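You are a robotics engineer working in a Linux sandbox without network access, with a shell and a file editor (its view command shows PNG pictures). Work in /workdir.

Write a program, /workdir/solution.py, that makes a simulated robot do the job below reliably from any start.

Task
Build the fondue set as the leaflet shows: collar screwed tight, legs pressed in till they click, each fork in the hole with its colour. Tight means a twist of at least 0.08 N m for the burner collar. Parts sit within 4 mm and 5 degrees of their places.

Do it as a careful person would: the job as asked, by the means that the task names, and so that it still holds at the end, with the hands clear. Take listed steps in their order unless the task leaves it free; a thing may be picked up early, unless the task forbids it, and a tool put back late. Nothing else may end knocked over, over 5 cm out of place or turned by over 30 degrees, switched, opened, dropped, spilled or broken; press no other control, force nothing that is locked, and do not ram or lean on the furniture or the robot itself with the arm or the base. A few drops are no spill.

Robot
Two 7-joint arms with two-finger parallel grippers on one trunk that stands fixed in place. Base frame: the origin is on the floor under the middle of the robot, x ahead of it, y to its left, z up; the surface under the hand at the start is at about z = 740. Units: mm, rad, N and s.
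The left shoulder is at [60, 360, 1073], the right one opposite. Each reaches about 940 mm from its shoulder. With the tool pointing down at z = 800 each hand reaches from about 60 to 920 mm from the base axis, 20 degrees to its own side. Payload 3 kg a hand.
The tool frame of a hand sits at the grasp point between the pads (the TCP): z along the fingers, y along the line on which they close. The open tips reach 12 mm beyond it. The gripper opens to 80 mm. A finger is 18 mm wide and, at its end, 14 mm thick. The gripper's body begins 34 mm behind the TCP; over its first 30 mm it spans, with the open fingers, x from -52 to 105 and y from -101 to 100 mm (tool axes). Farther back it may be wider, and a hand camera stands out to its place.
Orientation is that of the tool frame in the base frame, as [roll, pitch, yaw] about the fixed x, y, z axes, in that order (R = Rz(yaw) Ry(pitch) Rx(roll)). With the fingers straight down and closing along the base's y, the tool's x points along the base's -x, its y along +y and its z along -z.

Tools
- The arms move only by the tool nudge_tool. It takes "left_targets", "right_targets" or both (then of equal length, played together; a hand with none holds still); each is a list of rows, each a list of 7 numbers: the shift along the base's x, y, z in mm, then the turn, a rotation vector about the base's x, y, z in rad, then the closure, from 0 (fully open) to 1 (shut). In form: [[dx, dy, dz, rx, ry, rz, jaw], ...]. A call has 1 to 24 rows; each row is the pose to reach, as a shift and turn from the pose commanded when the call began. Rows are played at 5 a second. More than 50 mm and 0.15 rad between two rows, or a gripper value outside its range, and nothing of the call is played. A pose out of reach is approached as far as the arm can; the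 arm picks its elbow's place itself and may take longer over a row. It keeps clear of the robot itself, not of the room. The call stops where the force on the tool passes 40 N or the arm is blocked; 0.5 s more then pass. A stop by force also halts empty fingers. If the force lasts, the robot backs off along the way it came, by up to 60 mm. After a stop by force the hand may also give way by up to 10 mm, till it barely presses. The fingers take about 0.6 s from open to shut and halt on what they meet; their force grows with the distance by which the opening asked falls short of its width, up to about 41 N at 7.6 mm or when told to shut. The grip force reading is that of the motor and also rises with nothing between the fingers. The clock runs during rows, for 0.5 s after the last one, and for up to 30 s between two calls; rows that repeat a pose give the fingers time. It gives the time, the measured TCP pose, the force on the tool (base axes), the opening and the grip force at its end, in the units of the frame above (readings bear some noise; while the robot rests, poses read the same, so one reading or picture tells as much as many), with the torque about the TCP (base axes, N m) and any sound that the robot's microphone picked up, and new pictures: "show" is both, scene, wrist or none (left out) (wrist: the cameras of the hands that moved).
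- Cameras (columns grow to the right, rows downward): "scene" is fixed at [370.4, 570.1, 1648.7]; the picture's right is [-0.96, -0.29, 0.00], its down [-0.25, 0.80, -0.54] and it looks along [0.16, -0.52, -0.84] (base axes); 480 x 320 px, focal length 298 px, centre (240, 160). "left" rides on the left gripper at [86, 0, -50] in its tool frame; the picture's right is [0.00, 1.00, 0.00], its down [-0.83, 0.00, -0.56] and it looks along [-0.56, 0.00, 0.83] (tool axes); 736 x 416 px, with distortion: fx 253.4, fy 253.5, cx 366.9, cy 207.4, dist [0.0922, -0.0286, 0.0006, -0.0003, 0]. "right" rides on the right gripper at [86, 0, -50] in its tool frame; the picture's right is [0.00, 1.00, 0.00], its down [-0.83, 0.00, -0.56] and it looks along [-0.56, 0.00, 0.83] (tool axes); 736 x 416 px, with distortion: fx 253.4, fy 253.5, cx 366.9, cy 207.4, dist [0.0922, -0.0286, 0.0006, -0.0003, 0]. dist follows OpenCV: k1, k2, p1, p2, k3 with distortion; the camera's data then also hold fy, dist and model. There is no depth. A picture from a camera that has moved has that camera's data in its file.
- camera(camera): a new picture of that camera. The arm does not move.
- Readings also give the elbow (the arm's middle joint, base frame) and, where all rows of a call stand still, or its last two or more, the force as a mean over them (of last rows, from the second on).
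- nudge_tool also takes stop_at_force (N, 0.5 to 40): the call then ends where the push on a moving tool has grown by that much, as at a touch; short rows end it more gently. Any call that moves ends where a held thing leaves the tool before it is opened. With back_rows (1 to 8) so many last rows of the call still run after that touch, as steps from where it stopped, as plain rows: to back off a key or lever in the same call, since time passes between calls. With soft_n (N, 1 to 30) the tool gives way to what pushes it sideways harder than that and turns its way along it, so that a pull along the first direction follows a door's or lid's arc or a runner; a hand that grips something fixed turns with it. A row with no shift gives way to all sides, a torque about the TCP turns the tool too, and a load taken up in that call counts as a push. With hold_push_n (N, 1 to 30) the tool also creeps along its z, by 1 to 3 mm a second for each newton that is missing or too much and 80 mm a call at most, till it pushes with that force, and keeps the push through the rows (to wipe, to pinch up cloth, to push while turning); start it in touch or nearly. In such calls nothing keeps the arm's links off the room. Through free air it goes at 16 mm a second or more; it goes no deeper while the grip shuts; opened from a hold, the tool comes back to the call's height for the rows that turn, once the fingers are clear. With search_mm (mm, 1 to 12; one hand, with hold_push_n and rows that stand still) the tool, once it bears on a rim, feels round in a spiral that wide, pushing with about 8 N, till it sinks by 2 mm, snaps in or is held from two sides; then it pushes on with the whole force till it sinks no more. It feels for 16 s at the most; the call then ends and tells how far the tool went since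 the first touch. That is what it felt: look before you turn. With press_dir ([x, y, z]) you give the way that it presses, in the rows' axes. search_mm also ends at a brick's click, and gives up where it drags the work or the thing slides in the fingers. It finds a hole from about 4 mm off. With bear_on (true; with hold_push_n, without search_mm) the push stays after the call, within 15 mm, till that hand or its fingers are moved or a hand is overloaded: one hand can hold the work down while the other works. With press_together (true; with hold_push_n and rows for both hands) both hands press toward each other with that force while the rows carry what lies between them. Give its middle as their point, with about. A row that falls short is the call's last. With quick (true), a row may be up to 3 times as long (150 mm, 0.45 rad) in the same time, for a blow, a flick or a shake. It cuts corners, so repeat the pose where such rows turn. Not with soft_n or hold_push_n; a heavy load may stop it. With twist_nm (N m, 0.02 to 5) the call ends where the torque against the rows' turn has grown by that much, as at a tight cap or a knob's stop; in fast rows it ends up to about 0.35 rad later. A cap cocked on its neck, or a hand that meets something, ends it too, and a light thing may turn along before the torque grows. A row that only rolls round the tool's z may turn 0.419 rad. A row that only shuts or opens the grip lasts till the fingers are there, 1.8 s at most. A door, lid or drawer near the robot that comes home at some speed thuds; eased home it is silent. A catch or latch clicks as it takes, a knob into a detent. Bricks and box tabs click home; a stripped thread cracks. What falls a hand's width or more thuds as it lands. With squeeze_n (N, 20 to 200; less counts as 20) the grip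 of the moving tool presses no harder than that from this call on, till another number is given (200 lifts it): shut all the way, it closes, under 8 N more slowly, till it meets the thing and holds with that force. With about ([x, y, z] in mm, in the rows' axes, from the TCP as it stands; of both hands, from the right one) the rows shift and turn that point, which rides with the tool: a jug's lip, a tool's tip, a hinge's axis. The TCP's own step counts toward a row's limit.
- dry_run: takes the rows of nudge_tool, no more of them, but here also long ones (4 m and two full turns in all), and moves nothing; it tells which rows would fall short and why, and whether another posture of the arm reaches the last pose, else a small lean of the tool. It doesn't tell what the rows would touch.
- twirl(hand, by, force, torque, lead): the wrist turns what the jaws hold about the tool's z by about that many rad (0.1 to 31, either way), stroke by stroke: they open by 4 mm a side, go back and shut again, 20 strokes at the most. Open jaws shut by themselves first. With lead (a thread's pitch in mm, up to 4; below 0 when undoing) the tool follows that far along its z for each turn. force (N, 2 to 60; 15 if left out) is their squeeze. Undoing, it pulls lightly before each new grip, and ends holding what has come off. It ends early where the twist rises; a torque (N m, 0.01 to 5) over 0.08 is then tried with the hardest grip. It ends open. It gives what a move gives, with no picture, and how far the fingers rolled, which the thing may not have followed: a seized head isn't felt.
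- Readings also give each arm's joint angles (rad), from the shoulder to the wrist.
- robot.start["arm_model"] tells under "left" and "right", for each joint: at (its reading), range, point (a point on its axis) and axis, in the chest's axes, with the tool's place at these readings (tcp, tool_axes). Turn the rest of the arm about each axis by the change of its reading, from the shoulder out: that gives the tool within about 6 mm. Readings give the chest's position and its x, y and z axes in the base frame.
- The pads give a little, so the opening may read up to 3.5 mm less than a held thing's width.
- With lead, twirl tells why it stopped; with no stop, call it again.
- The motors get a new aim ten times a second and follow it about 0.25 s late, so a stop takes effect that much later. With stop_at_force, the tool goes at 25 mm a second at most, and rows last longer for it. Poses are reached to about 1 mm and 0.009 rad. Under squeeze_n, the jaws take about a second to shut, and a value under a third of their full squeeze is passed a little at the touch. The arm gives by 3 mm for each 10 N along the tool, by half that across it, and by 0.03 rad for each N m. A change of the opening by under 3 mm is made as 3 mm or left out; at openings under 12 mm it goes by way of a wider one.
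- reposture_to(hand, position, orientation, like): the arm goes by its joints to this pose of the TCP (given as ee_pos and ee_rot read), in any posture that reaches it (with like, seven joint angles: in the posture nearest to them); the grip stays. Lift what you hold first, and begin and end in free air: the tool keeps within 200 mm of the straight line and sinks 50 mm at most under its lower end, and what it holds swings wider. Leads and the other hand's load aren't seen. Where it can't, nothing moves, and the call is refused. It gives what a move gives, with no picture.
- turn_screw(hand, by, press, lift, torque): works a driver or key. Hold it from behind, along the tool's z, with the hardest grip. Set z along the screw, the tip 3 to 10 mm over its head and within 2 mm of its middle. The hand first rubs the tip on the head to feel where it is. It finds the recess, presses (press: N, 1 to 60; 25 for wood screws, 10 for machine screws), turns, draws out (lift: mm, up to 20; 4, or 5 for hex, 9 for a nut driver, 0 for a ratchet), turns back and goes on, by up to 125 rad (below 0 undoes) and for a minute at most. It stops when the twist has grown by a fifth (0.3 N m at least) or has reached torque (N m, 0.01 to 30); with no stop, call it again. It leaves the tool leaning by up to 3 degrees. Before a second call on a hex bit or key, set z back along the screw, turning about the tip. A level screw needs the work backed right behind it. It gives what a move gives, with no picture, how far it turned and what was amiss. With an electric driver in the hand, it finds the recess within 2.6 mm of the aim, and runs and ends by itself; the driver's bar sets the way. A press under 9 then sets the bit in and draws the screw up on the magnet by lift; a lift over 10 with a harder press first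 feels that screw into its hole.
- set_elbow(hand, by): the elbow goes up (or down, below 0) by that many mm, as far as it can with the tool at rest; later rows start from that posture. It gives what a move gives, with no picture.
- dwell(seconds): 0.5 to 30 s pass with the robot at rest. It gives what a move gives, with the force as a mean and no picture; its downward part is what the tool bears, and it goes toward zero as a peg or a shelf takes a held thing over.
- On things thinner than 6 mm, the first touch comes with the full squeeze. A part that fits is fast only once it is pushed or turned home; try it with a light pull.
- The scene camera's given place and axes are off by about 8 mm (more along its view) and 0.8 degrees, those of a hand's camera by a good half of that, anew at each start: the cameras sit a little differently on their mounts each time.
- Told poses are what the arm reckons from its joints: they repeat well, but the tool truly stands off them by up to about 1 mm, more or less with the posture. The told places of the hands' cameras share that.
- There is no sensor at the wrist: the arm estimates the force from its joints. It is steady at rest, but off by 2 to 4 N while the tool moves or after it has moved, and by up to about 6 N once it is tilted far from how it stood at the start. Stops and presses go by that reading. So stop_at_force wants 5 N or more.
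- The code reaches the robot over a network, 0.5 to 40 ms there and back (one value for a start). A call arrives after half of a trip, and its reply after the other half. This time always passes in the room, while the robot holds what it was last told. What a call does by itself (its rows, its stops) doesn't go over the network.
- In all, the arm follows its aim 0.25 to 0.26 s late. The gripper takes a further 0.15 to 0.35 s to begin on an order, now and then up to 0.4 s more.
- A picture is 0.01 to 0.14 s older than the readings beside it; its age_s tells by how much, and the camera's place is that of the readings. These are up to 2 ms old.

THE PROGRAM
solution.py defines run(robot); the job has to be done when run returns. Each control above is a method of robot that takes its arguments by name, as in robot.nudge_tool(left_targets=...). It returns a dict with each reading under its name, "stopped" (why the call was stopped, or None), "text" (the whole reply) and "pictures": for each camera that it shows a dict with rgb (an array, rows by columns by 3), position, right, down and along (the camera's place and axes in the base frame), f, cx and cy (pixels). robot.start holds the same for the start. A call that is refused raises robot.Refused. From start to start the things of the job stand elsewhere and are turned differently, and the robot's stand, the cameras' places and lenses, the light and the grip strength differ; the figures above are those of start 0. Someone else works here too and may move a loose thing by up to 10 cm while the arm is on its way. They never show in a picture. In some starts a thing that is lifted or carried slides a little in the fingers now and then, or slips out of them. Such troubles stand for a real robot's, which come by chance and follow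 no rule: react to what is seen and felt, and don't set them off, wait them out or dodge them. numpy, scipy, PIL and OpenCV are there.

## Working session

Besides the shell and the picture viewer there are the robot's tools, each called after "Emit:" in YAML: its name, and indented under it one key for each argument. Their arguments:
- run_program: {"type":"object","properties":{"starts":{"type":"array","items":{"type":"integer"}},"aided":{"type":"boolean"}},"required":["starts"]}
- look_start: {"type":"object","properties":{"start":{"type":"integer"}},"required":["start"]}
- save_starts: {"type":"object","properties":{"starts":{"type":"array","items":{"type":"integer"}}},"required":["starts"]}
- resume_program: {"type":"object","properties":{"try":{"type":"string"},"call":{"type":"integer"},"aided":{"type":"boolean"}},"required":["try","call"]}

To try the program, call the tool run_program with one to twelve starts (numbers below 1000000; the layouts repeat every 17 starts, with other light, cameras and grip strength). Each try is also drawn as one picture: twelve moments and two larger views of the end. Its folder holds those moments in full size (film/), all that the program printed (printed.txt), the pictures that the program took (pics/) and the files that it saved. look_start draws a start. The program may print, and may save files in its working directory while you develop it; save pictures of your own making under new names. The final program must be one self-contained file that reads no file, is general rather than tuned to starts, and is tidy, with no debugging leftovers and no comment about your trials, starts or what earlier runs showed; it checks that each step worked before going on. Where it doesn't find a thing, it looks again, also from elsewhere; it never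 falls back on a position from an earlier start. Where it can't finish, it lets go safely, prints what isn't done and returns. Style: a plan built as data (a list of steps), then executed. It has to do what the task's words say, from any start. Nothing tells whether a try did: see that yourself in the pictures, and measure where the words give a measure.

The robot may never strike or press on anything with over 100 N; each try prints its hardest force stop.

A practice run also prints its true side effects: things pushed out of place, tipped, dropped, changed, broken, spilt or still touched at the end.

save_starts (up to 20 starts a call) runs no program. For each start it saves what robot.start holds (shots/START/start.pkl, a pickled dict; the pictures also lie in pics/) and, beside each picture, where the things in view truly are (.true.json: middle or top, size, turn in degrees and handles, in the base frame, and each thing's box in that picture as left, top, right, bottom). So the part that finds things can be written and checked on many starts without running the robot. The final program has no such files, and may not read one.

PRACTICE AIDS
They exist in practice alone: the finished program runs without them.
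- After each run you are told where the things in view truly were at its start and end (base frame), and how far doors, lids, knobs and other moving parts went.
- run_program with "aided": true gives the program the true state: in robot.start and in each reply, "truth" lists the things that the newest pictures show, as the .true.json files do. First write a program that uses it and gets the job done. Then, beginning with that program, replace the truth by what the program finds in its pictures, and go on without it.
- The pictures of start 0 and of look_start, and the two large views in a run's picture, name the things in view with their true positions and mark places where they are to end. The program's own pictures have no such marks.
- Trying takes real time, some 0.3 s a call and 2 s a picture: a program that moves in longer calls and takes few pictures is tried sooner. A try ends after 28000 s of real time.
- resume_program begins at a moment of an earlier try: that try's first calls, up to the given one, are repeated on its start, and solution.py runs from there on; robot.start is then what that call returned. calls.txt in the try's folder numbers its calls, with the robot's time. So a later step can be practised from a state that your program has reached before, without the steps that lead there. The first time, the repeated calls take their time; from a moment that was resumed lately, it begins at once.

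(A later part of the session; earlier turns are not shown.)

```bash
cd /workdir; cat src/30_arm.py; cat dev/hook.py dev/guard.py dev/drops.py
```

```text
# ---------------------------------------------------------------------------------------------- arms

FULL_OPENING, SHUT = 80.0, 1.2
TRUNK_FRONT = 200.0
GIVE = 0.5          # of the arm under a push, in mm for each N
FINGER = np.concatenate([box_skin((-9, 0, -6), (9, 14, 12), 3.6), box_skin((-10, 2, -34), (10, 14, -10), 5)])
FINGER[:, 1] *= 1 + (12 - FINGER[:, 2]) / 58
PALM = np.concatenate([
    box_skin((-21, -101, -107), (21, 101, -34), 7), box_skin((-22, -95, -140), (22, 95, -107), 12),
    box_skin((-52, -16, -80), (-21, 16, -36), 6), box_skin((73, -15, -78), (107, 15, -48), 6),
    np.concatenate([box_skin((x, -5, -112 + x / 2), (x + 10, 5, -96 + x / 2)) for x in range(21, 72, 10)])])
# Balls that stand for an arm: a joint, how far back from it along the link, how far inward along its axis, the radius.
LINK_BALLS = np.array([
    (6, 50, 0, 47), (6, 100, 0, 48), (6, 145, 0, 48), (5, 0, -15, 54),
    (5, 0, 0, 56), (5, 0, 45, 56), (5, 0, 82, 53), (5, 60, 70, 52), (5, 120, 60, 52), (5, 180, 35, 58), (5, 240, 5, 60), (5, 300, 0, 60),
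    (3, 0, -55, 60), (3, 0, 0, 60), (3, 0, 55, 60), (2, 20, 0, 62), (2, 110, 0, 62), (2, 200, 0, 62)])
LINK_RADII = LINK_BALLS[:, 3].astype(float)
BALL = unit(box_skin((-1, -1, -1), (1, 1, 1), 0.25))


def hand_skin(opening):
    finger = FINGER + (0, opening / 2, 0)
    return np.r_[finger, finger * (1, -1, 1), PALM]


class Arm:
    """One arm: its readings, its kinematics and the calls that move it."""

    def __init__(self, robot, name, readings):
        self.robot, self.name, self.readings = robot, name, readings
        model = robot.start["arm_model"][name]
        chest = shift(*robot.start["chest position"])
        chest[:3, :3] = np.transpose(robot.start["chest axes"])
        self.points, self.axes = apply(chest, model["point"]), unit(rotate(chest, model["axis"]))
        self.zero, (self.low, self.high) = np.array(model["at"], float), np.transpose(model["range"])
        self.tool_at_zero = chest @ shift(*model["tcp"])
        self.tool_at_zero[:3, :3] = Rotation.from_matrix(chest[:3, :3] @ np.transpose(model["tool_axes"])).as_matrix()
        self.outward = np.sign(self.axes[6] @ self.tool_at_zero[:3, 2])      # the way in which the roll axes point
        self.shoulder = self.points[0]
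        self.side = np.sign(self.shoulder[1])
        picture = robot.start["pictures"][name]
        camera = shift(*picture["position"])
        camera[:3, :3] = Rotation.from_matrix(np.transpose([picture[key] for key in ("right", "down", "along")])).as_matrix()
        self.mount = inverse(self.pose) @ camera
        self.jaw = 0.0
        self.held = self.grip = None        # the thing in the hand, and the tool's pose in that thing's frame
        self.span, self.sounds = 0.0, ""    # the opening with which it was gripped, and what has been heard since

    def reading(self, key):
        return np.array(self.readings[f"{self.name}_{key}"], float)

    @property
    def pose(self):
        pose = shift(*self.reading("ee_pos"))
        pose[:3, :3] = Rotation.from_euler("xyz", self.reading("ee_rot")).as_matrix()
        return pose

    @property
    def joints(self):
        return self.reading("joint angles")

    @property
    def opening(self):
        return float(self.reading("opening"))

    def chain(self, joints):
        """For a stack of postures: a point on each joint's axis, the axes, and the tool's pose."""
        motion, points, axes = np.eye(4), [], []
        for point, axis, angles in zip(self.points, self.axes, (joints - self.zero).T):
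            motion = motion @ shift(*point) @ turn(axis, angles) @ shift(*-point)
            points.append(apply(motion, [point])[:, 0])
            axes.append(rotate(motion, [axis])[:, 0])
        return np.stack(points, 1), np.stack(axes, 1), motion @ self.tool_at_zero

    def links(self, joints):
        """Centres of the balls (LINK_RADII) that stand for the arm behind the gripper."""
        points, axes, _ = self.chain(joints)
        joint, back, inward, _ = LINK_BALLS.T
        return points[:, joint] - self.outward * back[:, None] * axes[:, joint - joint % 2] - self.side * inward[:, None] * axes[:, joint]

    def skin(self):
        balls = self.links(self.joints[None])[0, :, None] + LINK_RADII[:, None, None] * BALL
        return np.r_[apply(self.pose, hand_skin(self.opening)), balls.reshape(-1, 3)]

    def track(self, poses, joints, rounds=10):
        """Postures near the given ones for a stack of tool poses, and their leeway to the joints' limits (< 0: out of reach)."""
        low, high = np.maximum(self.low, [-9, -9, -9, 0.5, -9, -9, -9]), self.high
        for k in range(rounds):
            points, axes, tool = self.chain(joints)
            miss = np.c_[(spot(poses) - spot(tool)) / 300, turn_between(tool, poses)][..., None]
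            jacobian = np.concatenate([np.cross(axes, spot(tool)[:, None] - points) / 300, axes], -1).swapaxes(1, 2)
            ease = 0.5 * (np.exp((low - joints) / 0.3) - np.exp((joints - high) / 0.3)) - joints * (0, 0, 0.25, 0, 0.02, 0, 0)
            ease = (np.clip(ease, -0.3, 0.3) * (k < rounds - 4))[..., None]
            gram = jacobian @ jacobian.swapaxes(1, 2) + 1e-3 * np.eye(6)
            step = (ease + jacobian.swapaxes(1, 2) @ np.linalg.solve(gram, miss - jacobian @ ease))[..., 0]
            joints = np.clip(joints + step / np.maximum(1, length(step) / 0.6)[:, None], low - 0.3, high + 0.3)
        return joints, np.where(length(miss[..., 0]) < 0.01, np.minimum(joints - low, high - joints).min(1), -1)

    def solve(self, poses):
        """The easiest posture for each of a stack of tool poses, and its leeway."""
        away = spot(poses) - 150 * poses[:, :3, 2] - self.shoulder
        best, leeway = np.zeros((len(poses), 7)), np.full(len(poses), -2.0)
        for roll in (0.0, 1.5, -1.5):
            todo = np.flatnonzero((leeway < 0.3) & (length(away) < 825) & ((roll == 0) | (poses[:, 2, 2] > -0.9)))
            if not len(todo):
                continue
            joints = np.tile([0.0, 0.2, 0.0, 1.9, roll, 0.9, (self.low[6] + self.high[6]) / 2], (len(todo), 1))
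            joints[:, 0] = np.arctan2(away[todo, 1], away[todo, 0]) * self.outward
            joints[:, 6] += heading(inverse(self.chain(joints)[2]) @ poses[todo]) * self.outward
            joints, found = self.track(poses[todo], joints, 20)
            better = found > leeway[todo] + 0.1
            best[todo[better]], leeway[todo[better]] = joints[better], found[better]
        return best, leeway

    def finds_held_at(self, pose):
        self.held.pose, self.grip = pose, inverse(pose) @ self.pose

    def rows(self, poses, jaw=None):
        start = self.pose
        closure = np.full(len(poses), self.jaw if jaw is None else jaw)
        return np.c_[spot(poses) - spot(start), turn_between(start, poses), closure].tolist()

    def call(self, control, **arguments):
        try:
            reply = getattr(self.robot, control)(**arguments)
        except self.robot.Refused as refusal:
            raise Refusal(f"the {self.name} arm declined: {refusal}") from refusal
        self.readings.update(reply)
        self.sounds += str(reply.get("heard", ""))
        if self.held:
            self.held.pose = self.pose @ inverse(self.grip)
            if "left the tool" in reply["text"]:
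                self.stay(5)        # the fingers may catch it again
            if self.jaw == 1 and self.opening < max(self.span - 4, SHUT):
                self.held.lost, self.held = True, None
                raise Trouble("it slipped out of the fingers")
        if "leant on" in reply["text"]:
            raise Trouble(f"the {self.name} arm touched something")
        return reply

    def play(self, poses, **options):
        """Moves through the poses, one row each unless that is too long; returns the reply of the last call made."""
        poses = np.concatenate([glide(start, end, 46, eased=False) for start, end in zip([self.pose, *poses], poses)])
        for some in np.array_split(poses, -(-len(poses) // 21)):
            reply = self.call("nudge_tool", **{f"{self.name}_targets": self.rows(some)}, **options)
            if reply["stopped"] or length(spot(self.pose) - spot(some[-1])) > 15:
                break
        return reply

    def is_at(self, pose, mm, rad):
        return length(spot(self.pose) - spot(pose)) < mm and length(turn_between(self.pose, pose)) < rad

    def reaches(self, poses, mm, rad):
        """Moves through free air; tells whether the hand has come that close to the last pose."""
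        stopped = self.play(poses)["stopped"]
        if stopped:
            raise Trouble(f"the {self.name} arm was stopped: {stopped}")
        return self.is_at(poses[-1], mm, rad)

    def move(self, goal, pace=25.0):
        """Moves along a straight line and makes sure that the hand has arrived."""
        if not any(self.reaches(np.r_[glide(self.pose, goal, pace), [goal]], mm, rad) for mm, rad in ((2.5, 0.025), (6, 0.05))):
            raise Trouble(f"the {self.name} arm fell short")

    def feel(self, goal, force=8.0, pace=4.0):
        """Moves slowly toward the goal; tells whether something was met."""
        return bool(self.play(glide(self.pose, goal, pace, eased=False), stop_at_force=force)["stopped"])

    def stay(self, rows, **options):
        return self.call("nudge_tool", **{f"{self.name}_targets": [[0, 0, 0, 0, 0, 0, self.jaw]] * rows}, **options)

    def ease_off(self):
        """Takes back a downward push."""
        for _ in range(3):
            push = self.reading("ft_force")[2]
            if push > 4:
                self.play(raised(self.pose, GIVE * push * np.array([0.5, 1, 1])))

    def set_opening(self, opening, **options):
        self.jaw = float(np.clip(1 - opening / FULL_OPENING, 0, 1))
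        return self.stay(3, **options)

    def take_posture(self, joints):
        """Moves the elbow while the tool stays about where it is; the arm may decline."""
        with suppress(Refusal):
            self.call("reposture_to", hand=self.name, position=self.reading("ee_pos").tolist(),
                      orientation=self.reading("ee_rot").tolist(), like=joints.tolist())


def paced(distance, angle, pace, eased=True):
    """Shares of a way, one for each row, such that no row is longer than pace."""
    count = int(np.ceil(max(distance / pace, angle / (0.003 * max(pace, 20)), 1e-3))) + 2 * eased
    middles = np.arange(count) + 0.5
    steps = np.minimum(1, np.minimum(middles, count - middles) / 2) if eased else np.ones(count)
    return np.cumsum(steps) / steps.sum()


def glide(start, goal, pace, eased=True):
    """Rows along the straight line between two poses."""
    offset, rotation = spot(goal) - spot(start), turn_between(start, goal)
    shares = paced(length(offset), length(rotation), pace, eased)
    return shift(*(spot(start) + shares[:, None] * offset).T) @ turn(rotation, shares) @ shift(*-spot(start)) @ start


# ---- dev hooks
import pickle, time, re, os, traceback
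np.set_printoptions(precision=2, suppress=True, linewidth=220)
KINDS = {k.name: k for k in list(globals().values()) + list(FORKS.values()) if isinstance(k, Kind)}
LOG = dict(n=0, fits=[], states={}, t=0, truth={}); _T0 = time.time()
_logf = open('log.txt', 'w'); _print = print
def say(*a): _print(f'[{LOG["n"]}]', *a, file=_logf, flush=True)
def print(*a): say('!!', *a)
class Proxy:
    def __init__(s, r): s.r = r; s.start = r.start; s.Refused = r.Refused
    def __getattr__(s, name):
        def call(**k):
            LOG['n'] += 1
            try: rep = getattr(s.r, name)(**k)
            except s.r.Refused as e: say('REFUSED', name, e); raise
            LOG['t'] = rep.get('t', LOG['t'])
            for t in rep.get('truth') or []: LOG['truth'].setdefault(t['name'], []).append((LOG['n'], t))
            if name != 'camera':
                h = k.get('hand') or ('left' if 'left_targets' in k else 'right')
                extra = [l for l in rep['text'].split('\n') if not re.match(r'(t:|left_|right_|chest|stops so far|\w+ joints allow)', l) and l.strip()]
                opts = {a: b for a, b in k.items() if not a.endswith('targets') and a not in ('hand', 'position', 'orientation', 'like')}
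                if extra or rep['stopped'] or set(opts) - {'stop_at_force', 'squeeze_n'} or name not in ('nudge_tool', 'reposture_to'):
                    say(' ', name if name != 'nudge_tool' else '', h[0], opts, np.array(rep[h + '_ee_pos']), 'F', np.array(rep[h + '_ft_force']), 'op', rep[h + '_opening'], '|', re.sub(r'; the commanded pose now.*?got|\(\w+ hand\): the force on the tool changed by as much as was asked', '', ' / '.join(extra))[:400])
            if name != 'camera':
                LOG.setdefault('reads', {})[LOG['n']] = {a: b for a, b in rep.items() if a.startswith(('left_', 'right_'))}
            return rep
        return call
def _state(sc): return dict(level=sc.level, floor=sc.floor, low=sc.low, high=sc.high, things=[(t.kind.name, t.pose, t.seat) for t in sc.things], lost=[t.lost for t in sc.things],
    arms=[(a.mount, a.jaw, sc.things.index(a.held) if a.held in sc.things else None, a.grip, a.span) for a in sc.arms])
def _restore(sc, st):
    sc.level, sc.floor, sc.low, sc.high = st['level'], st['floor'], st['low'], st['high']
    sc.things = [Thing(KINDS[k], p, s) for k, p, s in st['things']]; sc.board = sc.things[0]
    for t, l in zip(sc.things, st.get('lost', ())): t.lost = l
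    sc.set_seat(sc.board, np.eye(4))
    for a, (m, j, h, g, l) in zip(sc.arms, st['arms']): a.mount, a.jaw, a.held, a.grip, a.span = m, j, None if h is None else sc.things[h], g, l
_look = Scene.look
def _l(sc, arm):
    v = _look(sc, arm); v.info = dict(n=LOG['n'], hand=arm.name, tool=v.tool, mount=v.mount, arms=[dict(a.readings, pictures=None, text=None, truth=None) for a in sc.arms[:1]][0]); return v
Scene.look = _l
_fit = Scene.fit
def _f(sc, views, g, *things):
    m = _fit(sc, views, g, *things).merit
    say(f'    fit {g.kind.name} x{len(views)} {-1 if m is None else m:.2f} d', g.change[:3], np.degrees(g.change[3:]).round(1))
    LOG['fits'].append(dict(n=LOG['n'], kind=g.kind.name, edges=g.kind.edges if g.kind is not KINDS.get(g.kind.name) else None, pose=g.pose, best=g.best, slack=g.slack, frame=g.frame, m=m, views=[v.info for v in views], state=_state(sc), things=[sc.things.index(t) for t in things if t in sc.things]))
    return g
Scene.fit = _f
def _wrap(name, before=None, after=None):
    f = globals()[name]
    def g(*a, **k):
        if before: before(*a, **k)
        r = f(*a, **k)
        if after: after(r, *a, **k)
        return r
    globals()[name] = g
def _dump(): pickle.dump(LOG, open('log.pkl', 'wb'))
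FITTINGS = [f for st in PLAN if st.action is build_in for f in st.fittings]
def _step(sc, th, f):
    i = next(i for i, g in enumerate(FITTINGS) if g.kind is f.kind and np.allclose(g.seat, f.seat))
    if i not in LOG['states']: LOG['states'][i] = (LOG['n'], _state(sc)); say(f'=== {i} {f.kind.name} t={LOG["t"]:.0f} real={time.time() - _T0:.0f}'); _dump()
_put = put_in; _wrap('put_in', _step)
_wrap('plan_rescue', lambda sc, th: say('  rescue', th.kind.name))
def _regain(sc, keep_hold): LOG['states'][f'r{LOG["n"]}'] = (LOG['n'], _state(sc)); _dump()
_wrap('regain', _regain)
def _tr(th, p=None):
    p = th.centre if p is None else p; c = [(n, t) for k, v in LOG['truth'].items() if all(w in k for w in th.kind.name.split()) for n, t in v[-12:] if n > LOG['n'] - 3]
    return min(((round(float(length(p - t['centre'])), 1), t['centre'], t['tilt']) for n, t in c), default=None)
_wrap('find_again', None, lambda r, sc, th: say('  found again', th.kind.name, th.centre.round(1), 'lean %.0f' % np.degrees(lean(th.pose)), 'board', apply(inverse(sc.board.pose), [th.centre])[0].round(), _tr(th)))
def _sf(r, sc, th, views, point, reach):
    LOG.setdefault('searches', []).append(dict(n=LOG['n'], state=_state(sc), thing=sc.things.index(th), places=list(th.places), views=[v.info for v in views], point=point, reach=reach, result=r)); _dump()
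    m = None if r[1] is None else apply(r[1], [th.kind.middle])[0]
    say('    fallen', th.kind.name, len(views), reach, '%.2f' % r[0], *(() if m is None else (m.round(), int(np.degrees(lean(r[1]))), _tr(th, m))))
_wrap('search_fallen', None, _sf)
_wrap('set_down', lambda sc, arm, g: say('  set down at', apply(g, [arm.held.kind.middle])[0].round()))
_wrap('take_hold', lambda sc, th, h: say('  pick', h.arm.name, th.centre.round(), 'cost %.1f' % h.cost, 'grip', spot(h.grip.pose).round(), 'z', h.grip.pose[:3, 2], 'q', h.posture),
      lambda r, sc, th, h: say('  picked: op', h.arm.opening, 'F', h.arm.reading('ft_force'), 'M', h.arm.reading('moment')))
_wrap('insert', lambda sc, arm, st: say('  insert'), lambda r, sc, arm, st: say('  inserted at', spot(inverse(sc.board.pose @ r) @ arm.held.pose), 'F', arm.reading('ft_force')))
_G = {}
_wrap('gauge_grip', lambda sc, arm, v: _G.update(g=arm.grip), lambda r, sc, arm, v: (lambda d: (length(spot(d)) > 2.5 or length(turn_between(np.eye(4), d)) > 0.04) and say('  GRIP changed', spot(d), np.degrees(turn_between(np.eye(4), d)), 'op', arm.opening))(inverse(arm.grip) @ _G['g']))
_wrap('search', None, lambda r, v, k, *a: LOG['states'] or say('    search', k.name, len(v), [round(float(m), 2) for m, _ in r]))
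_wrap('find', None, lambda r, sc, views, kind, count: say('  found', kind.name, len(views), [apply(p, [kind.middle])[0].round(1).tolist() for p in r]))
_wrap('calibrate', None, lambda r, *a: say('  calibrated %.2f' % r[0], spot(r[1]), np.degrees(heading(r[1])), [spot(m) for m in r[2].values()]))
def _load(robot, run, i):
    import glob
    L = pickle.load(open(sorted(glob.glob(f'/workdir/runs/{run}*'))[0] + '/log.pkl', 'rb')); n, st = L['states'][i]
    robot.start = LOG['start'] = L.get('start') or pickle.load(open('/workdir/shots/0/start.pkl', 'rb'))
    LOG['n'] = n; sc = Scene(robot); _restore(sc, st); sc.arms[0].readings.update(robot.dwell(seconds=0.5)); return sc
def tr(robot, arm, *names):
    r = robot.camera(camera=arm.name)
    return [(t['name'][-6:], t['centre'], t['yaw'], t['tilt']) for t in r.get('truth', []) if any(n in t['name'] for n in names)]
_run = run
def run(robot):
    LOG['start'] = {k: v for k, v in robot.start.items() if k != 'pictures'}; LOG['start']['pictures'] = {h: {k: v for k, v in p.items() if k != 'rgb'} for h, p in robot.start.get('pictures', {}).items()}
    try: (globals().get('dev_run') or _run)(Proxy(robot))
    except BaseException: e = '\n'.join(l for l in traceback.format_exc().split('\n') if not re.match(r'\s*[~^]+$', l))[-600:]; say(e); _print(e[-300:])
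    finally: import resource; say(f'END rss={resource.getrusage(0).ru_maxrss >> 10} t={LOG["t"]:.0f} real={time.time() - _T0:.0f}'); _dump()
class Stop(BaseException): pass
def _guard(*a, **k):
    if time.time() - _T0 > 5000: raise Stop()
_wrap('line_up', _guard); _wrap('regain', _guard)
import random
_rng = random.Random(); DROP = dict(rows=None, arm=None)
CHANCE = {'stand leg': 1, 'pot ring': 1, 'cheese pot': .7}; LIFT = .5; LAST = 'cheese pot'
_done = set()
def _arm_drop(r, sc, th, h):
    DROP.update(rows=None)
    if th not in _done and DROP.get('on'):
        _done.add(th)
        if _rng.random() < CHANCE.get(th.kind.name, 0): DROP.update(rows=2 if _rng.random() < LIFT else _rng.randint(7, 20), arm=h.arm)
_wrap('take_hold', None, _arm_drop)
_wrap('line_up', lambda *a: DROP.update(rows=None))
_call = Arm.call
def _c(arm, control, **k):
    key = arm.name + '_targets'
    if DROP['rows'] is not None and arm is DROP['arm'] and arm.held and key in k and len(k) == 1:
        rows = k[key]
        if DROP['rows'] < len(rows):
            n, DROP['rows'] = DROP['rows'], None; jaw = max(0, 1 - (arm.opening + 6) / 80)
            rows = (rows + [rows[-1]] * 3)[:min(n + 3, 24)]; rows = rows[:n] + [r[:6] + [jaw] for r in rows[n:]]
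            th = arm.held; arm.readings.update(arm.robot.nudge_tool(**{key: rows})); arm.readings.update(arm.robot.nudge_tool(**{key: [[0] * 6 + [jaw]] * 3}))
            say('DROP', th.kind.name, 'at', spot(arm.pose).round())
            r = arm.stay(5); return dict(r, stopped='injected')
        DROP['rows'] -= len(rows)
    return _call(arm, control, **k)
Arm.call = _c
def dev_run(robot):
    sc = Scene(robot); survey(sc); failed = set()
    NEED = {CUP: BURNER, COLLAR: CUP, SNUFFER: COLLAR, RING: LEG, POT: RING, **dict.fromkeys(FORKS.values(), RAIL)}
    for step in PLAN[1:-1]:
        DROP['on'] = step.action is build_in
        if step.action is bring_near: continue
        if step.action is not build_in: step.action(sc, step.fittings); continue
        for f in step.fittings:
            if NEED.get(f.kind) in failed: failed.add(f.kind); continue
            th = nearest([t for t in sc.things if not getattr(t, 'dead', 0)], f.kind, f.goal(sc))
            try: persist(sc, put_in, th, f, attempts=7); say('RESULT ok', f.kind.name)
            except Trouble as e:
                say('RESULT FAILED', f.kind.name, e); failed.add(f.kind); th.dead = True
                for t in sc.things: t.lost = False
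                withdraw(sc)
        if f.kind.name == LAST: break
    withdraw(sc)
```

```bash
cd /workdir; cat src/40_scene.py; cat dev/replay.py dev/t75.py dev/build.sh
```

```text
# --------------------------------------------------------------------------------------------- scene

@dataclass(eq=False)
class Thing:
    kind: Kind
    pose: np.ndarray
    seat: np.ndarray = None         # once it is built in: its pose in the board's frame
    lost: bool = False              # it has fallen or been moved, and pose is only where it last was
    doubts: int = 0                 # how often a close look has failed to make it out
    places: list = field(default_factory=list)      # the poses from which it was taken and for which it was meant
    tried: list = field(default_factory=list)       # the arms and grips that have gone for it where it lies
    fitters: list = field(default_factory=list)     # the arms that have tried to build it in

    @property
    def cloud(self):
        return apply(self.pose, self.kind.skin)

    @property
    def centre(self):
        return apply(self.pose, [self.kind.middle])[0]

    @property
    def toppled(self):
        return self.kind in TUMBLED and lean(self.pose) > 0.6


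class Scene:
    """The robot, the table and what is known of the things on it."""

    def __init__(self, robot):
        readings = dict(robot.start)
        self.robot = robot
        self.arms = [Arm(robot, name, readings) for name in ("left", "right")]
        self.level = TABLE_LEVEL
        self.floor = TABLE_LEVEL + 130      # the hands stay above this until the things are known
        self.low, self.high = np.array([300.0, -690.0]), np.array([900.0, 700.0])
        self.things, self.board = [], None

    @property
    def time(self):
        return self.arms[0].readings["t"]

    def partner(self, arm):
        return self.arms[arm is self.arms[0]]

    def built(self, *kinds):
        names = [kind.name for kind in kinds]
        return [thing for thing in self.things if thing.seat is not None and (not kinds or thing.kind.name in names)]

    def loose(self, kind):
        return [thing for thing in self.things if thing.seat is None and thing.kind is kind]

    def lost(self):
        return [thing for thing in self.things if thing.lost]

    def others(self, *things):
        return [thing for thing in self.things if thing not in things]

    def place_board(self, pose):
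        for thing in self.built():
            thing.pose = pose @ thing.seat

    def set_seat(self, thing, seat):
        """Notes that a thing is built in, or with None that it is not. The board's edges under built things do not show."""
        thing.seat, bare = seat, np.ones(len(BOARD.edges), bool)
        for part in self.built()[1:]:
            bare &= cKDTree(apply(part.seat, part.kind.skin)).query(BOARD.edges[:, :3])[0] > 5
        self.board.kind = replace(BOARD, outlines=[BOARD.edges[bare]], hub=0)
        self.place_board(self.board.pose)

    def look(self, arm):
        picture = self.robot.camera(camera=arm.name)["pictures"][arm.name]
        skin = np.concatenate([each.skin() for each in self.arms])
        return View(picture, arm.pose, arm.mount, arm.name, skin[length(skin - spot(arm.pose @ arm.mount)) > 45])

    def expose(self, views, *things, allowance=10.0):
        """Prepares views for a look at these things: all the others may hide them."""
        clutter = np.concatenate([np.zeros((0, 3))] + [thing.cloud for thing in self.others(*things)])
        for view in views:
            view.hide_behind(clutter, allowance)

    def fit(self, views, guess, *things):
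        """Improves and judges a guess about these things, if enough of them shows; returns the guess."""
        self.expose(views, *things)
        if max(view.edge_support(guess.kind.edges, guess.pose)[1] for view in views) >= 0.05:
            guess.veils = {view: view.veil for view in views}
            home_in(views, guess)
            with remounted(views, adjust(views, [guess])):
                guess.merit = likeness(views, guess.kind, guess.best, close=True)
        return guess


class Room:
    """What one arm has to keep clear of."""

    def __init__(self, scene, arm, things, mind_partner=True):
        self.scene, self.arm = scene, arm
        self.trees = [(cKDTree(np.concatenate([thing.cloud for thing in things])), 0)] if things else []
        if mind_partner:
            partner = cKDTree(scene.partner(arm).skin())
            berth = np.clip(partner.query(arm.skin())[0].min() - 25, 15, 45)       # narrower if the arms are close already
            self.trees.append((partner, berth))

    def distances(self, points, far):
        """From each point to the table, the walls beside and behind it and the things, but far at the most."""
        x, y, z = np.moveaxis(points, -1, 0)
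        gaps = np.minimum(np.minimum(z - self.scene.floor, far), np.minimum(y - self.scene.low[1], self.scene.high[0] - x))
        for tree, berth in self.trees:
            near = ((points > tree.mins - far - berth) & (points < tree.maxes + far + berth)).all(-1)
            gaps[near] = np.minimum(gaps[near], tree.query(points[near], distance_upper_bound=far + berth)[0] - berth)
        return gaps

    def gaps(self, poses, joints, skin, far):
        """The least clearance of the hand's skin and of the arm at each pose; all but the fingers keep an extra margin."""
        points = apply(poses, skin)
        hand = np.minimum(self.distances(points, far + 2.5) - 2.5 * (skin[:, 2] < -33), points[..., 0] - TRUNK_FRONT)
        links = self.distances(self.arm.links(joints), far + 80) - LINK_RADII - 9
        return np.minimum(hand.min(-1), links.min(-1)).clip(max=far)


# -------------------------------------------------------------------------------------------- travel

def moving_skin(arm):
    skin = hand_skin(arm.opening)[::2]
    return np.r_[skin, apply(inverse(arm.grip), arm.held.kind.skin)] if arm.held else skin


def crossing(arm, start, start_joints, end, end_joints, pace, straight):
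    """Rows that turn the tool as the joints would, on a straight line or else on the joints' own arc."""
    offset = spot(end) - spot(start)
    swing = max(np.abs(end_joints - start_joints).max(), length(turn_between(start, end)))
    shares = np.r_[0, paced(1.3 * length(offset), 1.2 * swing, pace)][:, None]
    joints = start_joints + shares * (end_joints - start_joints)
    poses = arm.chain(joints)[2]
    errors = [np.r_[spot(want) - spot(got), turn_between(got, want)] for want, got in ((start, poses[0]), (end, poses[-1]))]
    errors = (1 - shares) * errors[0] + shares * errors[1]
    places = spot(start) + shares * offset if straight else spot(poses) + errors[:, :3]
    poses = turn(errors[:, 3:]) @ poses
    poses[:, :3, 3] = places
    return poses[1:], joints[1:]


def route(room, goal, posture, in_need=False):
    """The lowest way up, across and down to a goal that keeps its distance: poses, and a posture for each; or None.

    In need, it may pass things more closely, run at a slant, and turn the tool where a joint would reach its limit.
    """
    arm = room.arm
    start, skin = arm.pose, moving_skin(arm)
    margin, pace = (20, 28) if arm.held else (35, 44)
    ends, postures = np.array([start, goal]), np.array([arm.joints, posture])
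    allowed = np.minimum(room.gaps(ends, postures, skin, 10) - 2, 4 if in_need else 8)
    best, widest = None, 6
    heights = spot(ends)[:, 2]
    sags = (1, 0.5, 0) if (arm.held or in_need) and np.ptp(heights) > 60 else (0,)
    for rise, sag, (straight, pull) in product((0, 30, 65, 100, 135, 175, 240), sags, ((True, 0), (False, 0), (False, 0.15))):
        vias = ends.copy()
        vias[:, :2, 3] += pull * (arm.shoulder[:2] + (420, 0) - spot(ends)[:, :2])
        vias[:, 2, 3] = heights.max() + rise + sag * (heights - heights.max())
        tops, leeway = arm.track(vias, postures)
        if leeway.min() < 0.02:
            if not in_need:
                continue
            tops = np.clip(tops, arm.low + 0.1, arm.high - 0.1)
            vias[leeway < 0.02] = arm.chain(tops)[2][leeway < 0.02]
        up, down = glide(start, vias[0], pace), glide(vias[1], goal, pace)
        rising, sinking = np.linspace(postures[0], tops[0], len(up)), np.linspace(tops[1], posture, len(down))
        across, joints = crossing(arm, vias[0], tops[0], vias[1], tops[1], pace, straight)
        joints, leeway = arm.track(across, joints)
        gap = room.gaps(across, joints, skin, margin).min() if leeway.min() >= 0.02 else 0
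        if gap > widest and (np.array([room.gaps(*way, skin, 10).min() for way in ((up, rising), (down, sinking))]) >= allowed).all():
            best, widest = (np.r_[up, across, down], np.r_[rising, joints, sinking]), gap
            if gap >= margin - 1:
                break
    return best


def mend_posture(room, planned):
    """Brings the elbow back to where it was planned, if there is room for the swing that this gives the tool."""
    arm, skin = room.arm, moving_skin(room.arm)
    planned = arm.track(arm.pose[None], planned[None], 4)[0][0]
    if np.abs(arm.joints - planned).max() > 0.25:
        points = apply(arm.chain(np.linspace(arm.joints, planned, 7))[2], skin)
        if length(points - points[0]).max() < room.gaps(arm.pose[None], arm.joints[None], skin, 45)[0] - 8:
            arm.take_posture(planned)
    return np.abs(arm.joints - planned).max() < 0.5


def travel(scene, arm, goal, posture=None):
    """Takes the hand, with what it holds, to a pose in free air. Where the arm strays from the plan, it plans anew."""
    if posture is None:
        posture = arm.solve(goal[None])[0][0]
    room = Room(scene, arm, scene.others(arm.held))
    for _ in range(4):
        way = route(room, goal, posture) or route(room, goal, posture, in_need=True)
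        if not way:
            raise Trouble(f"the {arm.name} arm finds no way")
        poses, postures = way
        swing = np.cumsum(np.abs(np.diff(postures, axis=0)).max(1))
        *stretches, last = np.array_split(np.arange(len(poses)), np.searchsorted(swing, np.arange(0.6, swing[-1] - 0.15, 0.6)) + 1)
        if all(arm.reaches(poses[rows], 12, 0.1) and mend_posture(room, postures[rows[-1]]) for rows in stretches if len(rows)):
            if arm.reaches(np.r_[poses[last], [goal]], 12, 0.1):
                break
    if length(spot(goal) - spot(arm.pose)) > 20:
        raise Trouble(f"the {arm.name} arm fell short")
    mend_posture(room, posture)
    if not arm.is_at(goal, 2.5, 0.025):
        arm.move(goal, 10)


def park(scene, arm):
    home = shift(370, max(620 * arm.side, scene.low[1] + 190), scene.level + 360) @ DOWN
    if length(spot(arm.pose) - spot(home)) > 20:
        travel(scene, arm, home)


def from_eye(arm, eyes, azimuths, tilts):
    """Tool poses that put the camera at the eyes; at tilt 0 the fingers point down, below 0 the camera looks up more."""
    return shift(*np.moveaxis(np.asarray(eyes, float), -1, 0)) @ turn(Z, azimuths) @ turn(Y, tilts) @ DOWN @ shift(*-spot(arm.mount))


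def look_at(scene, arm, point, earlier=(), distances=(150, 210, 280, 360), elevation=0.6):
    """A view of a point from as near as the arm can get, if possible at right angles to the earlier views."""
    azimuth, slope, distance = (grid.ravel() for grid in np.meshgrid(np.arange(24) * np.pi / 12, (0.4, 0.6, 0.85, 1.15), distances))
    sights = np.c_[np.cos(slope) * np.cos(azimuth), np.cos(slope) * np.sin(azimuth), -np.sin(slope)]
    eyes = point - distance[:, None] * sights
    room, skin = Room(scene, arm, scene.others(arm.held)), moving_skin(arm) if arm.held else hand_skin(FULL_OPENING)
    rays = point - np.linspace(45, distance, 50).T[..., None] * sights[:, None]
    costs = distance / 200 + np.abs(slope - elevation) + 5.0 * (room.distances(rays, 9).min(-1) < 9)
    for view in earlier:
        costs += 2.5 * (unit(sights[:, :2]) @ unit((point - spot(view.camera))[:2])) ** 2
    index, swing, tilt = (grid.ravel() for grid in np.meshgrid(np.arange(len(eyes)), (0, 0.6, -0.6), (0.2, 0, -0.35, -0.7)))
    tools = from_eye(arm, eyes[index], azimuth[index] + swing, tilt)
    x, y, depth = (sights[index, None] @ (tools @ arm.mount)[:, :3, :3])[:, 0].T
    costs = costs[index] + 0.4 * np.abs(swing) + 0.3 * np.abs(tilt) + 0.5 * np.abs(y / depth)
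    framed = (np.abs(x) < 0.9 * depth) & (y > -0.5 * depth) & (y < 0.25 * depth) & (length(spot(tools) - arm.shoulder) < 950)
    order = np.flatnonzero(framed)[np.argsort(costs[framed])]
    for some in np.array_split(order, len(order) // 60 + 1):
        joints, leeway = arm.solve(tools[some])
        for tool, posture in zip(tools[some][leeway > 0.2], joints[leeway > 0.2]):
            if room.gaps(tool[None], posture[None], skin, 25)[0] >= 25:
                with suppress(Trouble):
                    travel(scene, arm, tool, posture)
                    if arm.jaw > 0.1 and not arm.held:
                        arm.set_opening(FULL_OPENING)       # gets the fingers out of the picture's middle
                    return scene.look(arm)
    raise Refusal(f"the {arm.name} camera cannot get a view")


# -------------------------------------------------------------------------------------------- survey

ABSENT = 0.2        # a part with less likeness than this is not there
LIKELY = 0.3        # the least likeness that is worth a closer look
PRESENT = 0.42      # the least likeness, in close views, of a part that is where it should be
SURE = 0.5          # the likeness at which a part that is searched for needs no second look
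INVENTORY = [(POT, 1), (RING, 1), (RAIL, 1), (BOWL, 3), (LEAFLET, 1), (FULL_BLOCK, 1), *((kind, 1) for kind in FORKS.values()),
             (CUP, 1), (BURNER, 1), (COLLAR, 1), (SNUFFER, 1)]


def nearest_arm(scene, point):
    arm = min(scene.arms, key=lambda each: length(point - each.shoulder))
    park(scene, scene.partner(arm))
    return arm


def sweep_table(scene, aside=0):
    """Views of the whole table."""
    views = []
    for arm, (inner, outer) in zip(scene.arms, ((90, 400), (-200, -540))):
        park(scene, scene.partner(arm))
        for x, y, tilt in ((430, inner, 0.25), (590, inner, 0.03), (590, outer, 0.03), (430, outer, 0.25)):
            eye = x + abs(aside) / 2, max(y + aside, scene.low[1] + 150), scene.level + 315
            travel(scene, arm, from_eye(arm, eye, 0, tilt))
            views.append(scene.look(arm))
    scene.expose(views)
    return views


def calibrate_cameras(scene, rough, far):
    """Looks at the board from all sides with both cameras; tells whether the views agree on it."""
    views = []
    for arm in scene.arms[::-1]:
        park(scene, scene.partner(arm))
        target = spot(rough) + (-20, 40 * arm.side, 0)
        azimuth = np.arctan2(*(target - arm.shoulder)[1::-1])
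        for swing, tilt, distance in ((0, -0.35, 280), (-1.2, 0, 250), (0, 0.3, 250), (1.2, 0, 250)):
            tool = from_eye(arm, target, azimuth + swing * arm.side, tilt)
            tool = shift(*-distance * (tool @ arm.mount)[:3, 2]) @ tool
            tool = raised(tool, max(0, scene.floor + 35 - spot(tool)[2]))
            if arm.solve(tool[None])[1][0] > 0.1:
                travel(scene, arm, tool)
                views.append(scene.look(arm))
    scene.expose(views)
    merit, pose, mounts = calibrate(views, far, [rough, rough @ turn(Z, np.pi)])
    if merit > 0.45:
        for arm in scene.arms:
            arm.mount = mounts[arm.name]
        scene.board = Thing(BOARD, pose, np.eye(4))
        scene.things.append(scene.board)
        scene.level = spot(pose)[2] - BOARD_TOP
    return scene.board is not None


def find(scene, views, kind, count):
    """The poses of count parts of a kind; where the views leave doubt, it takes closer ones and adds them."""
    rest, low, high = raised(kind.rest, scene.level), scene.low + (5, 30), scene.high - 30
    for attempt in range(3):
        scene.expose(views)
        found = search(views, kind, rest, low, high, count + 1)
        merits = [merit for merit, _ in found] + [0] * (count + 1)
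        if merits[count - 1] > max(SURE - 0.06 * attempt, merits[count] * (1.1 - 0.05 * attempt)):
            return [pose for _, pose in found[:count]]
        for merit, pose in found[count - 1:] if merits[count - 1] > LIKELY else ():
            if merit > merits[count - 1] - 0.1:
                point = apply(pose, [kind.middle])[0]
                views.append(look_at(scene, nearest_arm(scene, point), point, views[-1:] * attempt, (250, 320, 400), 1.0))
        if merits[count - 1] <= LIKELY:
            views += sweep_table(scene, (70, -70, 35)[attempt])
    raise Trouble(f"the {kind.name} cannot be found")


def survey(scene):
    """Calibrates the cameras and finds everything on the table."""
    for aside in (0, 70, -70):
        views = sweep_table(scene, aside)
        low, high = table_outline(views, scene.level)
        if any(calibrate_cameras(scene, pose, views) for _, pose in search(views, BOARD, raised(BOARD.rest, scene.level), low, high, 2)):
            break
    else:
        raise Trouble("the board cannot be found")
    for view in views:
        view.mount = next(arm.mount for arm in scene.arms if arm.name == view.hand)
    scene.low, scene.high = table_outline(views, scene.level)
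    for kind, count in INVENTORY:
        for pose in find(scene, views, kind, count):
            if kind is FULL_BLOCK:
                scene.things += [Thing(LEG_BLOCK, pose)] + [Thing(LEG, pose @ hole) for hole in BLOCK_HOLES]
            else:
                scene.things.append(Thing(kind, pose))
    racks = np.array([scene.loose(kind)[0].pose for kind in FORKS.values()]) @ inverse(FORK_IN_RACK)
    scene.things.append(Thing(FORK_RACK, shift(*np.median(spot(racks), 0)) @ turn(Z, np.median(heading(racks)))))
    scene.floor = scene.level
from lib import *
import json
KINDS = {k.name: k for k in list(globals().values()) + list(FORKS.values()) if isinstance(k, Kind)}
class Fake:
    class Refused(Exception): pass
    def __init__(s, n=0): s.start = pickle.load(open(f'/workdir/shots/{n}/start.pkl', 'rb'))
class Run:
    def __init__(s, name):
        s.dir = sorted(glob.glob(f'/workdir/runs/{name}*'))[0]; s.log = pickle.load(open(s.dir + '/log.pkl', 'rb')); s.fits = s.log['fits']
        cams = [int(l.split()[0]) for l in open(s.dir + '/calls.txt') if l.split()[-1] == 'camera']
        pics = sorted((f for f in glob.glob(s.dir + '/pics/*.png') if not os.path.basename(f).startswith('000')), key=lambda f: int(os.path.basename(f).split('_')[0]))
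        s.pics = dict(zip(cams[::-1], pics[::-1]))
    def scene(s, st):
        sc = Scene(Fake()); sc.level, sc.floor, sc.low, sc.high = st['level'], st['floor'], st['low'], st['high']
        sc.things = [Thing(KINDS[k], p, q) for k, p, q in st['things']]; sc.board = sc.things[0]
        for a, (m, j, h, g, l) in zip(sc.arms, st['arms']): a.mount, a.jaw, a.held, a.grip, a.span = m, j, None if h is None else sc.things[h], g, l
        return sc
    def view(s, sc, i):
        f = s.pics[i['n']]; P = json.load(open(f[:-3] + 'json'))
        P['rgb'] = cv2.imread(f)[..., ::-1]; sc.arms[0].readings.update(i['arms'])
        skin = np.concatenate([a.skin() for a in sc.arms])
        return View(P, i['tool'], i['mount'], i['hand'], skin[length(skin - spot(i['tool'] @ i['mount'])) > 45])
    def load(s, n, kind=None, which=0):
        f = [f for f in s.fits if f['n'] == n and (kind is None or kind in f['kind'])][which]; sc = s.scene(f['state']); V = [s.view(sc, i) for i in f['views']]
        things = [sc.things[k] for k in f['things']]; sc.expose(V, *things)
        return f, sc, V, KINDS.get(f['kind']) or Kind('base', np.zeros((1, 3)), [f['edges']]), things
def pic_view(R, n, mounts=None):
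    f = R.pics[n]; P = json.load(open(f[:-3] + 'json')); P['rgb'] = cv2.imread(f)[..., ::-1]; hand = 'left' if 'left' in f else 'right'
    sc = Scene(Fake()); arm = sc.arms[hand == 'right']
    cam = shift(*P['position']); cam[:3, :3] = Rotation.from_matrix(np.transpose([P[k] for k in ('right', 'down', 'along')])).as_matrix()
    tool = cam @ inverse(arm.mount); v = View(P, tool, mounts[hand] if mounts else arm.mount, hand, apply(tool, hand_skin(80)[length(hand_skin(80) - spot(arm.mount)) > 45])); v.hide_behind(np.zeros((0, 3)), 10); v.n = n; v.age = P['age_s']
    return v
if __name__ == '__main__':
    R = Run(sys.argv[1]); ims = []; size = int(os.environ.get('S', 420))
    for a in sys.argv[2:]:
        n, *k = a.split(':'); f, sc, V, kind, th = R.load(int(n), k[0] if k else None, -1)
        for v in V if os.environ.get('ALL') else V[-1:]: ims.append(overlay(v, [(kind, f['best'])], size, pad=int(os.environ.get('PAD', 15)), full=bool(os.environ.get('FULL'))))
    montage('a', ims, min(len(ims), int(os.environ.get('C', 3))))
from replay import *
R = Run('043_start112')
n, st = R.log['states']['r559']
sc = R.scene(st)
for k in sorted(R.log['reads']):
    if k <= 559: sc.arms[0].readings.update(R.log['reads'][k])
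arm = sc.arms[1]; room = Room(sc, arm, sc.others(arm.held))
goal = shift(370, max(620 * arm.side, sc.low[1] + 190), sc.level + 360) @ DOWN; posture = arm.solve(goal[None])[0][0]
print(route(room, goal, posture) is None); p, q = route(room, goal, posture, True); print(np.c_[spot(p), q])
# rescue of start 109
R = Run('043_start109'); n, st = R.log['states']['r239']; sc = R.scene(st)
for k in sorted(R.log['reads']):
    if k <= 239: sc.arms[0].readings.update(R.log['reads'][k])
import lib
lib.pick = lambda sc, part, hold: print('pick', part.kind.name, hold.arm.name, hold.cost)
lib.set_down = lambda sc, arm, stop: print('stop', spot(stop))
lib.find_again = lambda *a: None
rescue(sc, sc.loose(FORKS['blue'])[0])
R = Run('043_start112')
for n in (417, 423):
    f, sc, V, kind, th = R.load(n, 'fork', 0); arm = next(a for a in sc.arms if a.held)
    g = gauge_grip(sc, arm, [None] + V); print(g.merit, arm.held.centre, np.degrees(lean(arm.held.pose)))
print('t' in Fake().start)
#!/bin/bash
# usage: build.sh [extra dev files...]
cd /workdir; cat src/*.py "$@" > solution.py; python3 -m py_compile solution.py && wc -l solution.py
```

```bash
cd /workdir; grep -n -E "GRIP changed|!!|===|inserted|pick |insert" runs/044_start134/log.txt | head -70 | cut -c1-220
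```

```text
36:[69] === 0 burner bowl t=135 real=196
37:[69]   pick right [ 606. -390.  754.] cost 0.5 grip [ 0.  0. 27.] z [ 0.  0. -1.] q [-0.03  0.38  0.    2.14 -0.    0.63 -0.99]
51:[85]   insert
61:[92]   inserted at [ 0.42 -0.25  0.64] F [ 1.3 -0.3  0. ]
64:[95] === 1 fuel cup t=190 real=252
65:[95]   pick right [ 455. -383.  757.] cost 0.5 grip [ 0.  0. 37.] z [ 0.  0. -1.] q [-0.06 -0.06 -0.    2.74  0.    0.46 -0.84]
76:[106]   insert
86:[113]   inserted at [-0.03 -1.    0.59] F [ 0.9 -0.7  0.5]
89:[116] === 2 burner collar t=221 real=292
90:[116]   pick right [ 474. -218.  753.] cost 0.3 grip [ 0.  0. 23.] z [ 0.  0. -1.] q [ 0.33  0.08  0.    2.61  0.    0.45 -0.96]
103:[128]   insert
113:[135]   inserted at [-0.11  0.57  4.36] F [ 0.2 -0.6 -1.1]
118:[139] === 3 snuffer t=310 real=430
119:[139]   pick right [ 502. -138.  754.] cost 0.4 grip [ 0.  0. 24.] z [ 0.  0. -1.] q [ 0.46  0.21  0.    2.42  0.    0.51 -0.84]
134:[150]   insert
144:[156]   inserted at [-1.33 -0.22  0.43] F [ 1.   0.  -1.7]
147:[159]   pick right [ 850. -190.  761.] cost 1.0 grip [ 0.  0. 39.] z [ 0.3   0.   -0.96] q [ 0.17  0.94  0.03  1.19  0.21  0.77 -0.74]
165:[178]   pick right [ 826. -109.  762.] cost 1.1 grip [ 0.  0. 39.] z [ 0.3   0.   -0.96] q [ 0.28  0.92  0.02  1.23  0.18  0.73 -0.61]
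183:[196]   pick left [845.  62. 761.] cost 1.4 grip [ 0.  0. 39.] z [ 0.3   0.   -0.96] q [ 0.35  1.06  0.01  0.98  0.06  0.8  -0.2 ]
203:[222]   pick left [816. 255. 763.] cost 0.9 grip [ 0.  0. 36.] z [-0.  0. -1.] q [ 0.14  0.91 -0.    1.18  0.01  1.05  0.56]
227:[245] === 4 stand leg t=486 real=624
228:[245]   pick right [480. -48. 802.] cost 0.4 grip [ 0.  0. 80.] z [ 0.  0. -1.] q [ 0.64  0.13  0.    2.3   0.    0.7  -0.76]
246:[261]   insert
256:[268]   inserted at [-0.61  0.29  2.06] F [ 2.3 -0.7  1.1]
260:[273] === 5 stand leg t=531 real=673
261:[273]   pick right [476. -13. 801.] cost 0.4 grip [ 0.  0. 80.] z [ 0.  0. -1.] q [ 0.69  0.18  0.    2.24  0.    0.72 -0.71]
274:[283]   GRIP changed [-0.07 -0.1  29.87] [ 0.32 -7.74  1.19] op 11.8
278:[283]   insert
302:[313]   inserted at [-0.38  0.93 -3.94] F [1.6 1.4 0.5]
303:[319] !! Mishap with the stand leg: it needs a better grip.
304:[319]   pick right [ 705. -177.  806.] cost 0.6 grip [ 0.  0. 82.] z [ 0.25  0.   -0.97] q [ 0.25  0.44  0.01  1.9   0.22  0.61 -0.71]
306:[322] !! Mishap with the stand leg: it is not where it was.
311:[336] !! Mishap with the stand leg: no hand can take it.
312:[336] === 6 stand leg t=645 real=809
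314:[336] !! Mishap with the stand leg: no hand can take it.
315:[336] === 7 stand leg t=645 real=814
317:[336] !! Mishap with the stand leg: no hand can take it.
319:[336] !! Mishap with the stand leg: no hand can take it.
320:[336] !! Stopped, because no hand can take it. Not done: press the legs in; see that the snuffer still sits; lay the ring on the legs; set the pot on the middle of the ring; set the pickle bowls into the board; set t
```

```bash
cd /workdir; cat dev/lib.py; cat dev/ends.py; cat dev/ed.py
```

```text
import sys, glob, pickle, time, os
for _f in sorted(glob.glob('/workdir/src/*.py')):
    exec(compile(open(_f).read(), _f, 'exec'), globals())
np.set_printoptions(precision=2, suppress=True, linewidth=200)
def save(n, im): cv2.imwrite(f'/workdir/tmp/{n}.png', np.ascontiguousarray(im[..., ::-1]))
NOM = np.array([[0, -.8274, -.5616, 86], [1, 0, 0, 0], [0, -.5616, .8274, -50], [0, 0, 0, 1.]])
def P4(p, R):
    M = np.eye(4); M[:3, :3] = R; M[:3, 3] = p; return M
def fingers0(op):
    f = np.r_[box_skin((-10, 0, -6), (10, 14, 12)), box_skin((-10, 4, -20), (10, 20, -6)), box_skin((-10, 6, -36), (10, 26, -20))] + (0, op / 2, 0)
    return np.r_[f, f * (1, -1, 1), box_skin((-22, -101, -60), (22, 101, -34))]
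CALS = pickle.load(open('/workdir/dev/cals.pkl', 'rb'))
def dataset(s, cal=True):
    D, T, A = pickle.load(open(glob.glob(f'/workdir/runs/00[67]_start{s}/data.pkl')[0], 'rb'))
    out = []
    for tag, h, P, pose, op in D:
        e = CALS[s][4:10] if h == 'left' else CALS[s][10:16]
        tool = P4(*pose)
        v = View(P, tool, NOM @ twist(np.r_[e[:3], e[3:] / 100]) if cal else NOM, h, apply(tool, fingers0(op))); v.tag = tag
        v.hide_behind(np.zeros((0, 3)), 10); out.append(v)
    return out, T
def truth_pose(t, table=740):
    n = t['name']; c = np.array(t['centre'], float); yaw = np.radians(t['yaw']); base = shift(c[0], c[1], table)
    if n == 'fondue board': return BOARD, base @ turn(Z, yaw + np.pi / 2) @ shift(z=BOARD_TOP)
    if n == 'burner bowl': return BURNER, base @ turn(Z, yaw + np.pi / 2) @ shift(29.3)
    if n == 'cheese pot': return POT, base @ turn(Z, yaw - np.pi / 2) @ shift(-39.5)
    if n == 'fork rail': return RAIL, base @ turn(Z, yaw + np.pi / 2)
    if n == 'stand leg': return LEG, base @ shift(z=7)
    if 'dipping' in n: return FORKS[n.split()[0]], base @ turn(Z, yaw + np.pi / 2) @ shift(107.5, 0, 20) @ LYING
    k = {'fuel cup': CUP, 'snuffer': SNUFFER, 'pot ring': RING, 'pickle bowl': BOWL, 'burner collar': COLLAR}[n]
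    return k, base @ turn(Z, yaw)
def overlay(view, items, size=300, pad=12, full=False):
    pts = []
    for kind, pose in items:
        _, u, _, seen = view.trace(kind.edges, pose); pts.append(u[seen])
    u = np.concatenate(pts) if pts else np.zeros((0, 2))
    if full or not len(u): lo = np.zeros(2, int); hi = view.size
    else: lo = np.maximum(u.min(0) - pad, 0).astype(int); hi = np.minimum(u.max(0) + pad, view.size).astype(int)
    k = size / max(hi - lo)
    im = np.clip(cv2.resize(view.image[lo[1]:hi[1], lo[0]:hi[0]], None, fx=k, fy=k, interpolation=cv2.INTER_CUBIC), 0, 255).astype(np.uint8)
    for q in (u - lo + .5) * k - .5: cv2.circle(im, tuple(int(v) for v in q * 16), 12, (0, 255, 0), -1, cv2.LINE_AA, 4)
    if full: return np.ascontiguousarray(im[::-1, ::-1])
    o = np.zeros((size, size, 3), np.uint8); o[:im.shape[0], :im.shape[1]] = im[:size, :size]; return np.ascontiguousarray(o[::-1, ::-1])
def montage(name, ims, cols):
    ims = list(ims)
    while len(ims) % cols: ims.append(ims[0] * 0)
    save(name, np.vstack([np.hstack(ims[i:i + cols]) for i in range(0, len(ims), cols)]))
import pickle, glob, sys, numpy as np
for r in sorted(sum((glob.glob(f'/workdir/runs/{a}*') for a in sys.argv[1:]), [])):
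    L = pickle.load(open(r+'/log.pkl','rb')); T=L['truth']; out=[r.split('/')[-1]]
    if 'cheese pot' in T and 'fondue board' in T:
        p=T['cheese pot'][-1][1]; b=T['fondue board'][-1][1]; a=np.radians(p['yaw']-90)
        out+=['pot', (np.array(p['centre'][:2])-b['centre'][:2]-39.8*np.array([np.cos(a),np.sin(a)])).round(1), p['yaw']-b['yaw']-160]
        out+=['forks', [v[-1][1]['tilt'] for k,v in T.items() if 'dipping' in k]]
    txt=open(r+'/log.txt').read()
    out+=['clicks', sum('snap' in l or 'click' in l for l in txt.split('\n') if '|' in l), 'twist', txt.count('twist at the wrist rose'), txt.strip().split('\n')[-1]]
    print(*out)
    for l in txt.split('\n'):
        if any(k in l for k in ('!!','found again','rescue','Error','DROP','RESULT F')) and 'is built' not in l: print('     ', l[:170])
def sub(p, *pairs):
    p = '/workdir/' + p; s = open(p).read()
    for a, b in pairs:
        assert s.count(a) == 1, (p, a, s.count(a))
        s = s.replace(a, b)
    open(p, 'w').write(s)
def between(p, a, b, new):
    p = '/workdir/' + p; s = open(p).read(); i = s.index(a); j = s.index(b, i + 1) if b else len(s)
    open(p, 'w').write(s[:i] + new + s[j:])
```

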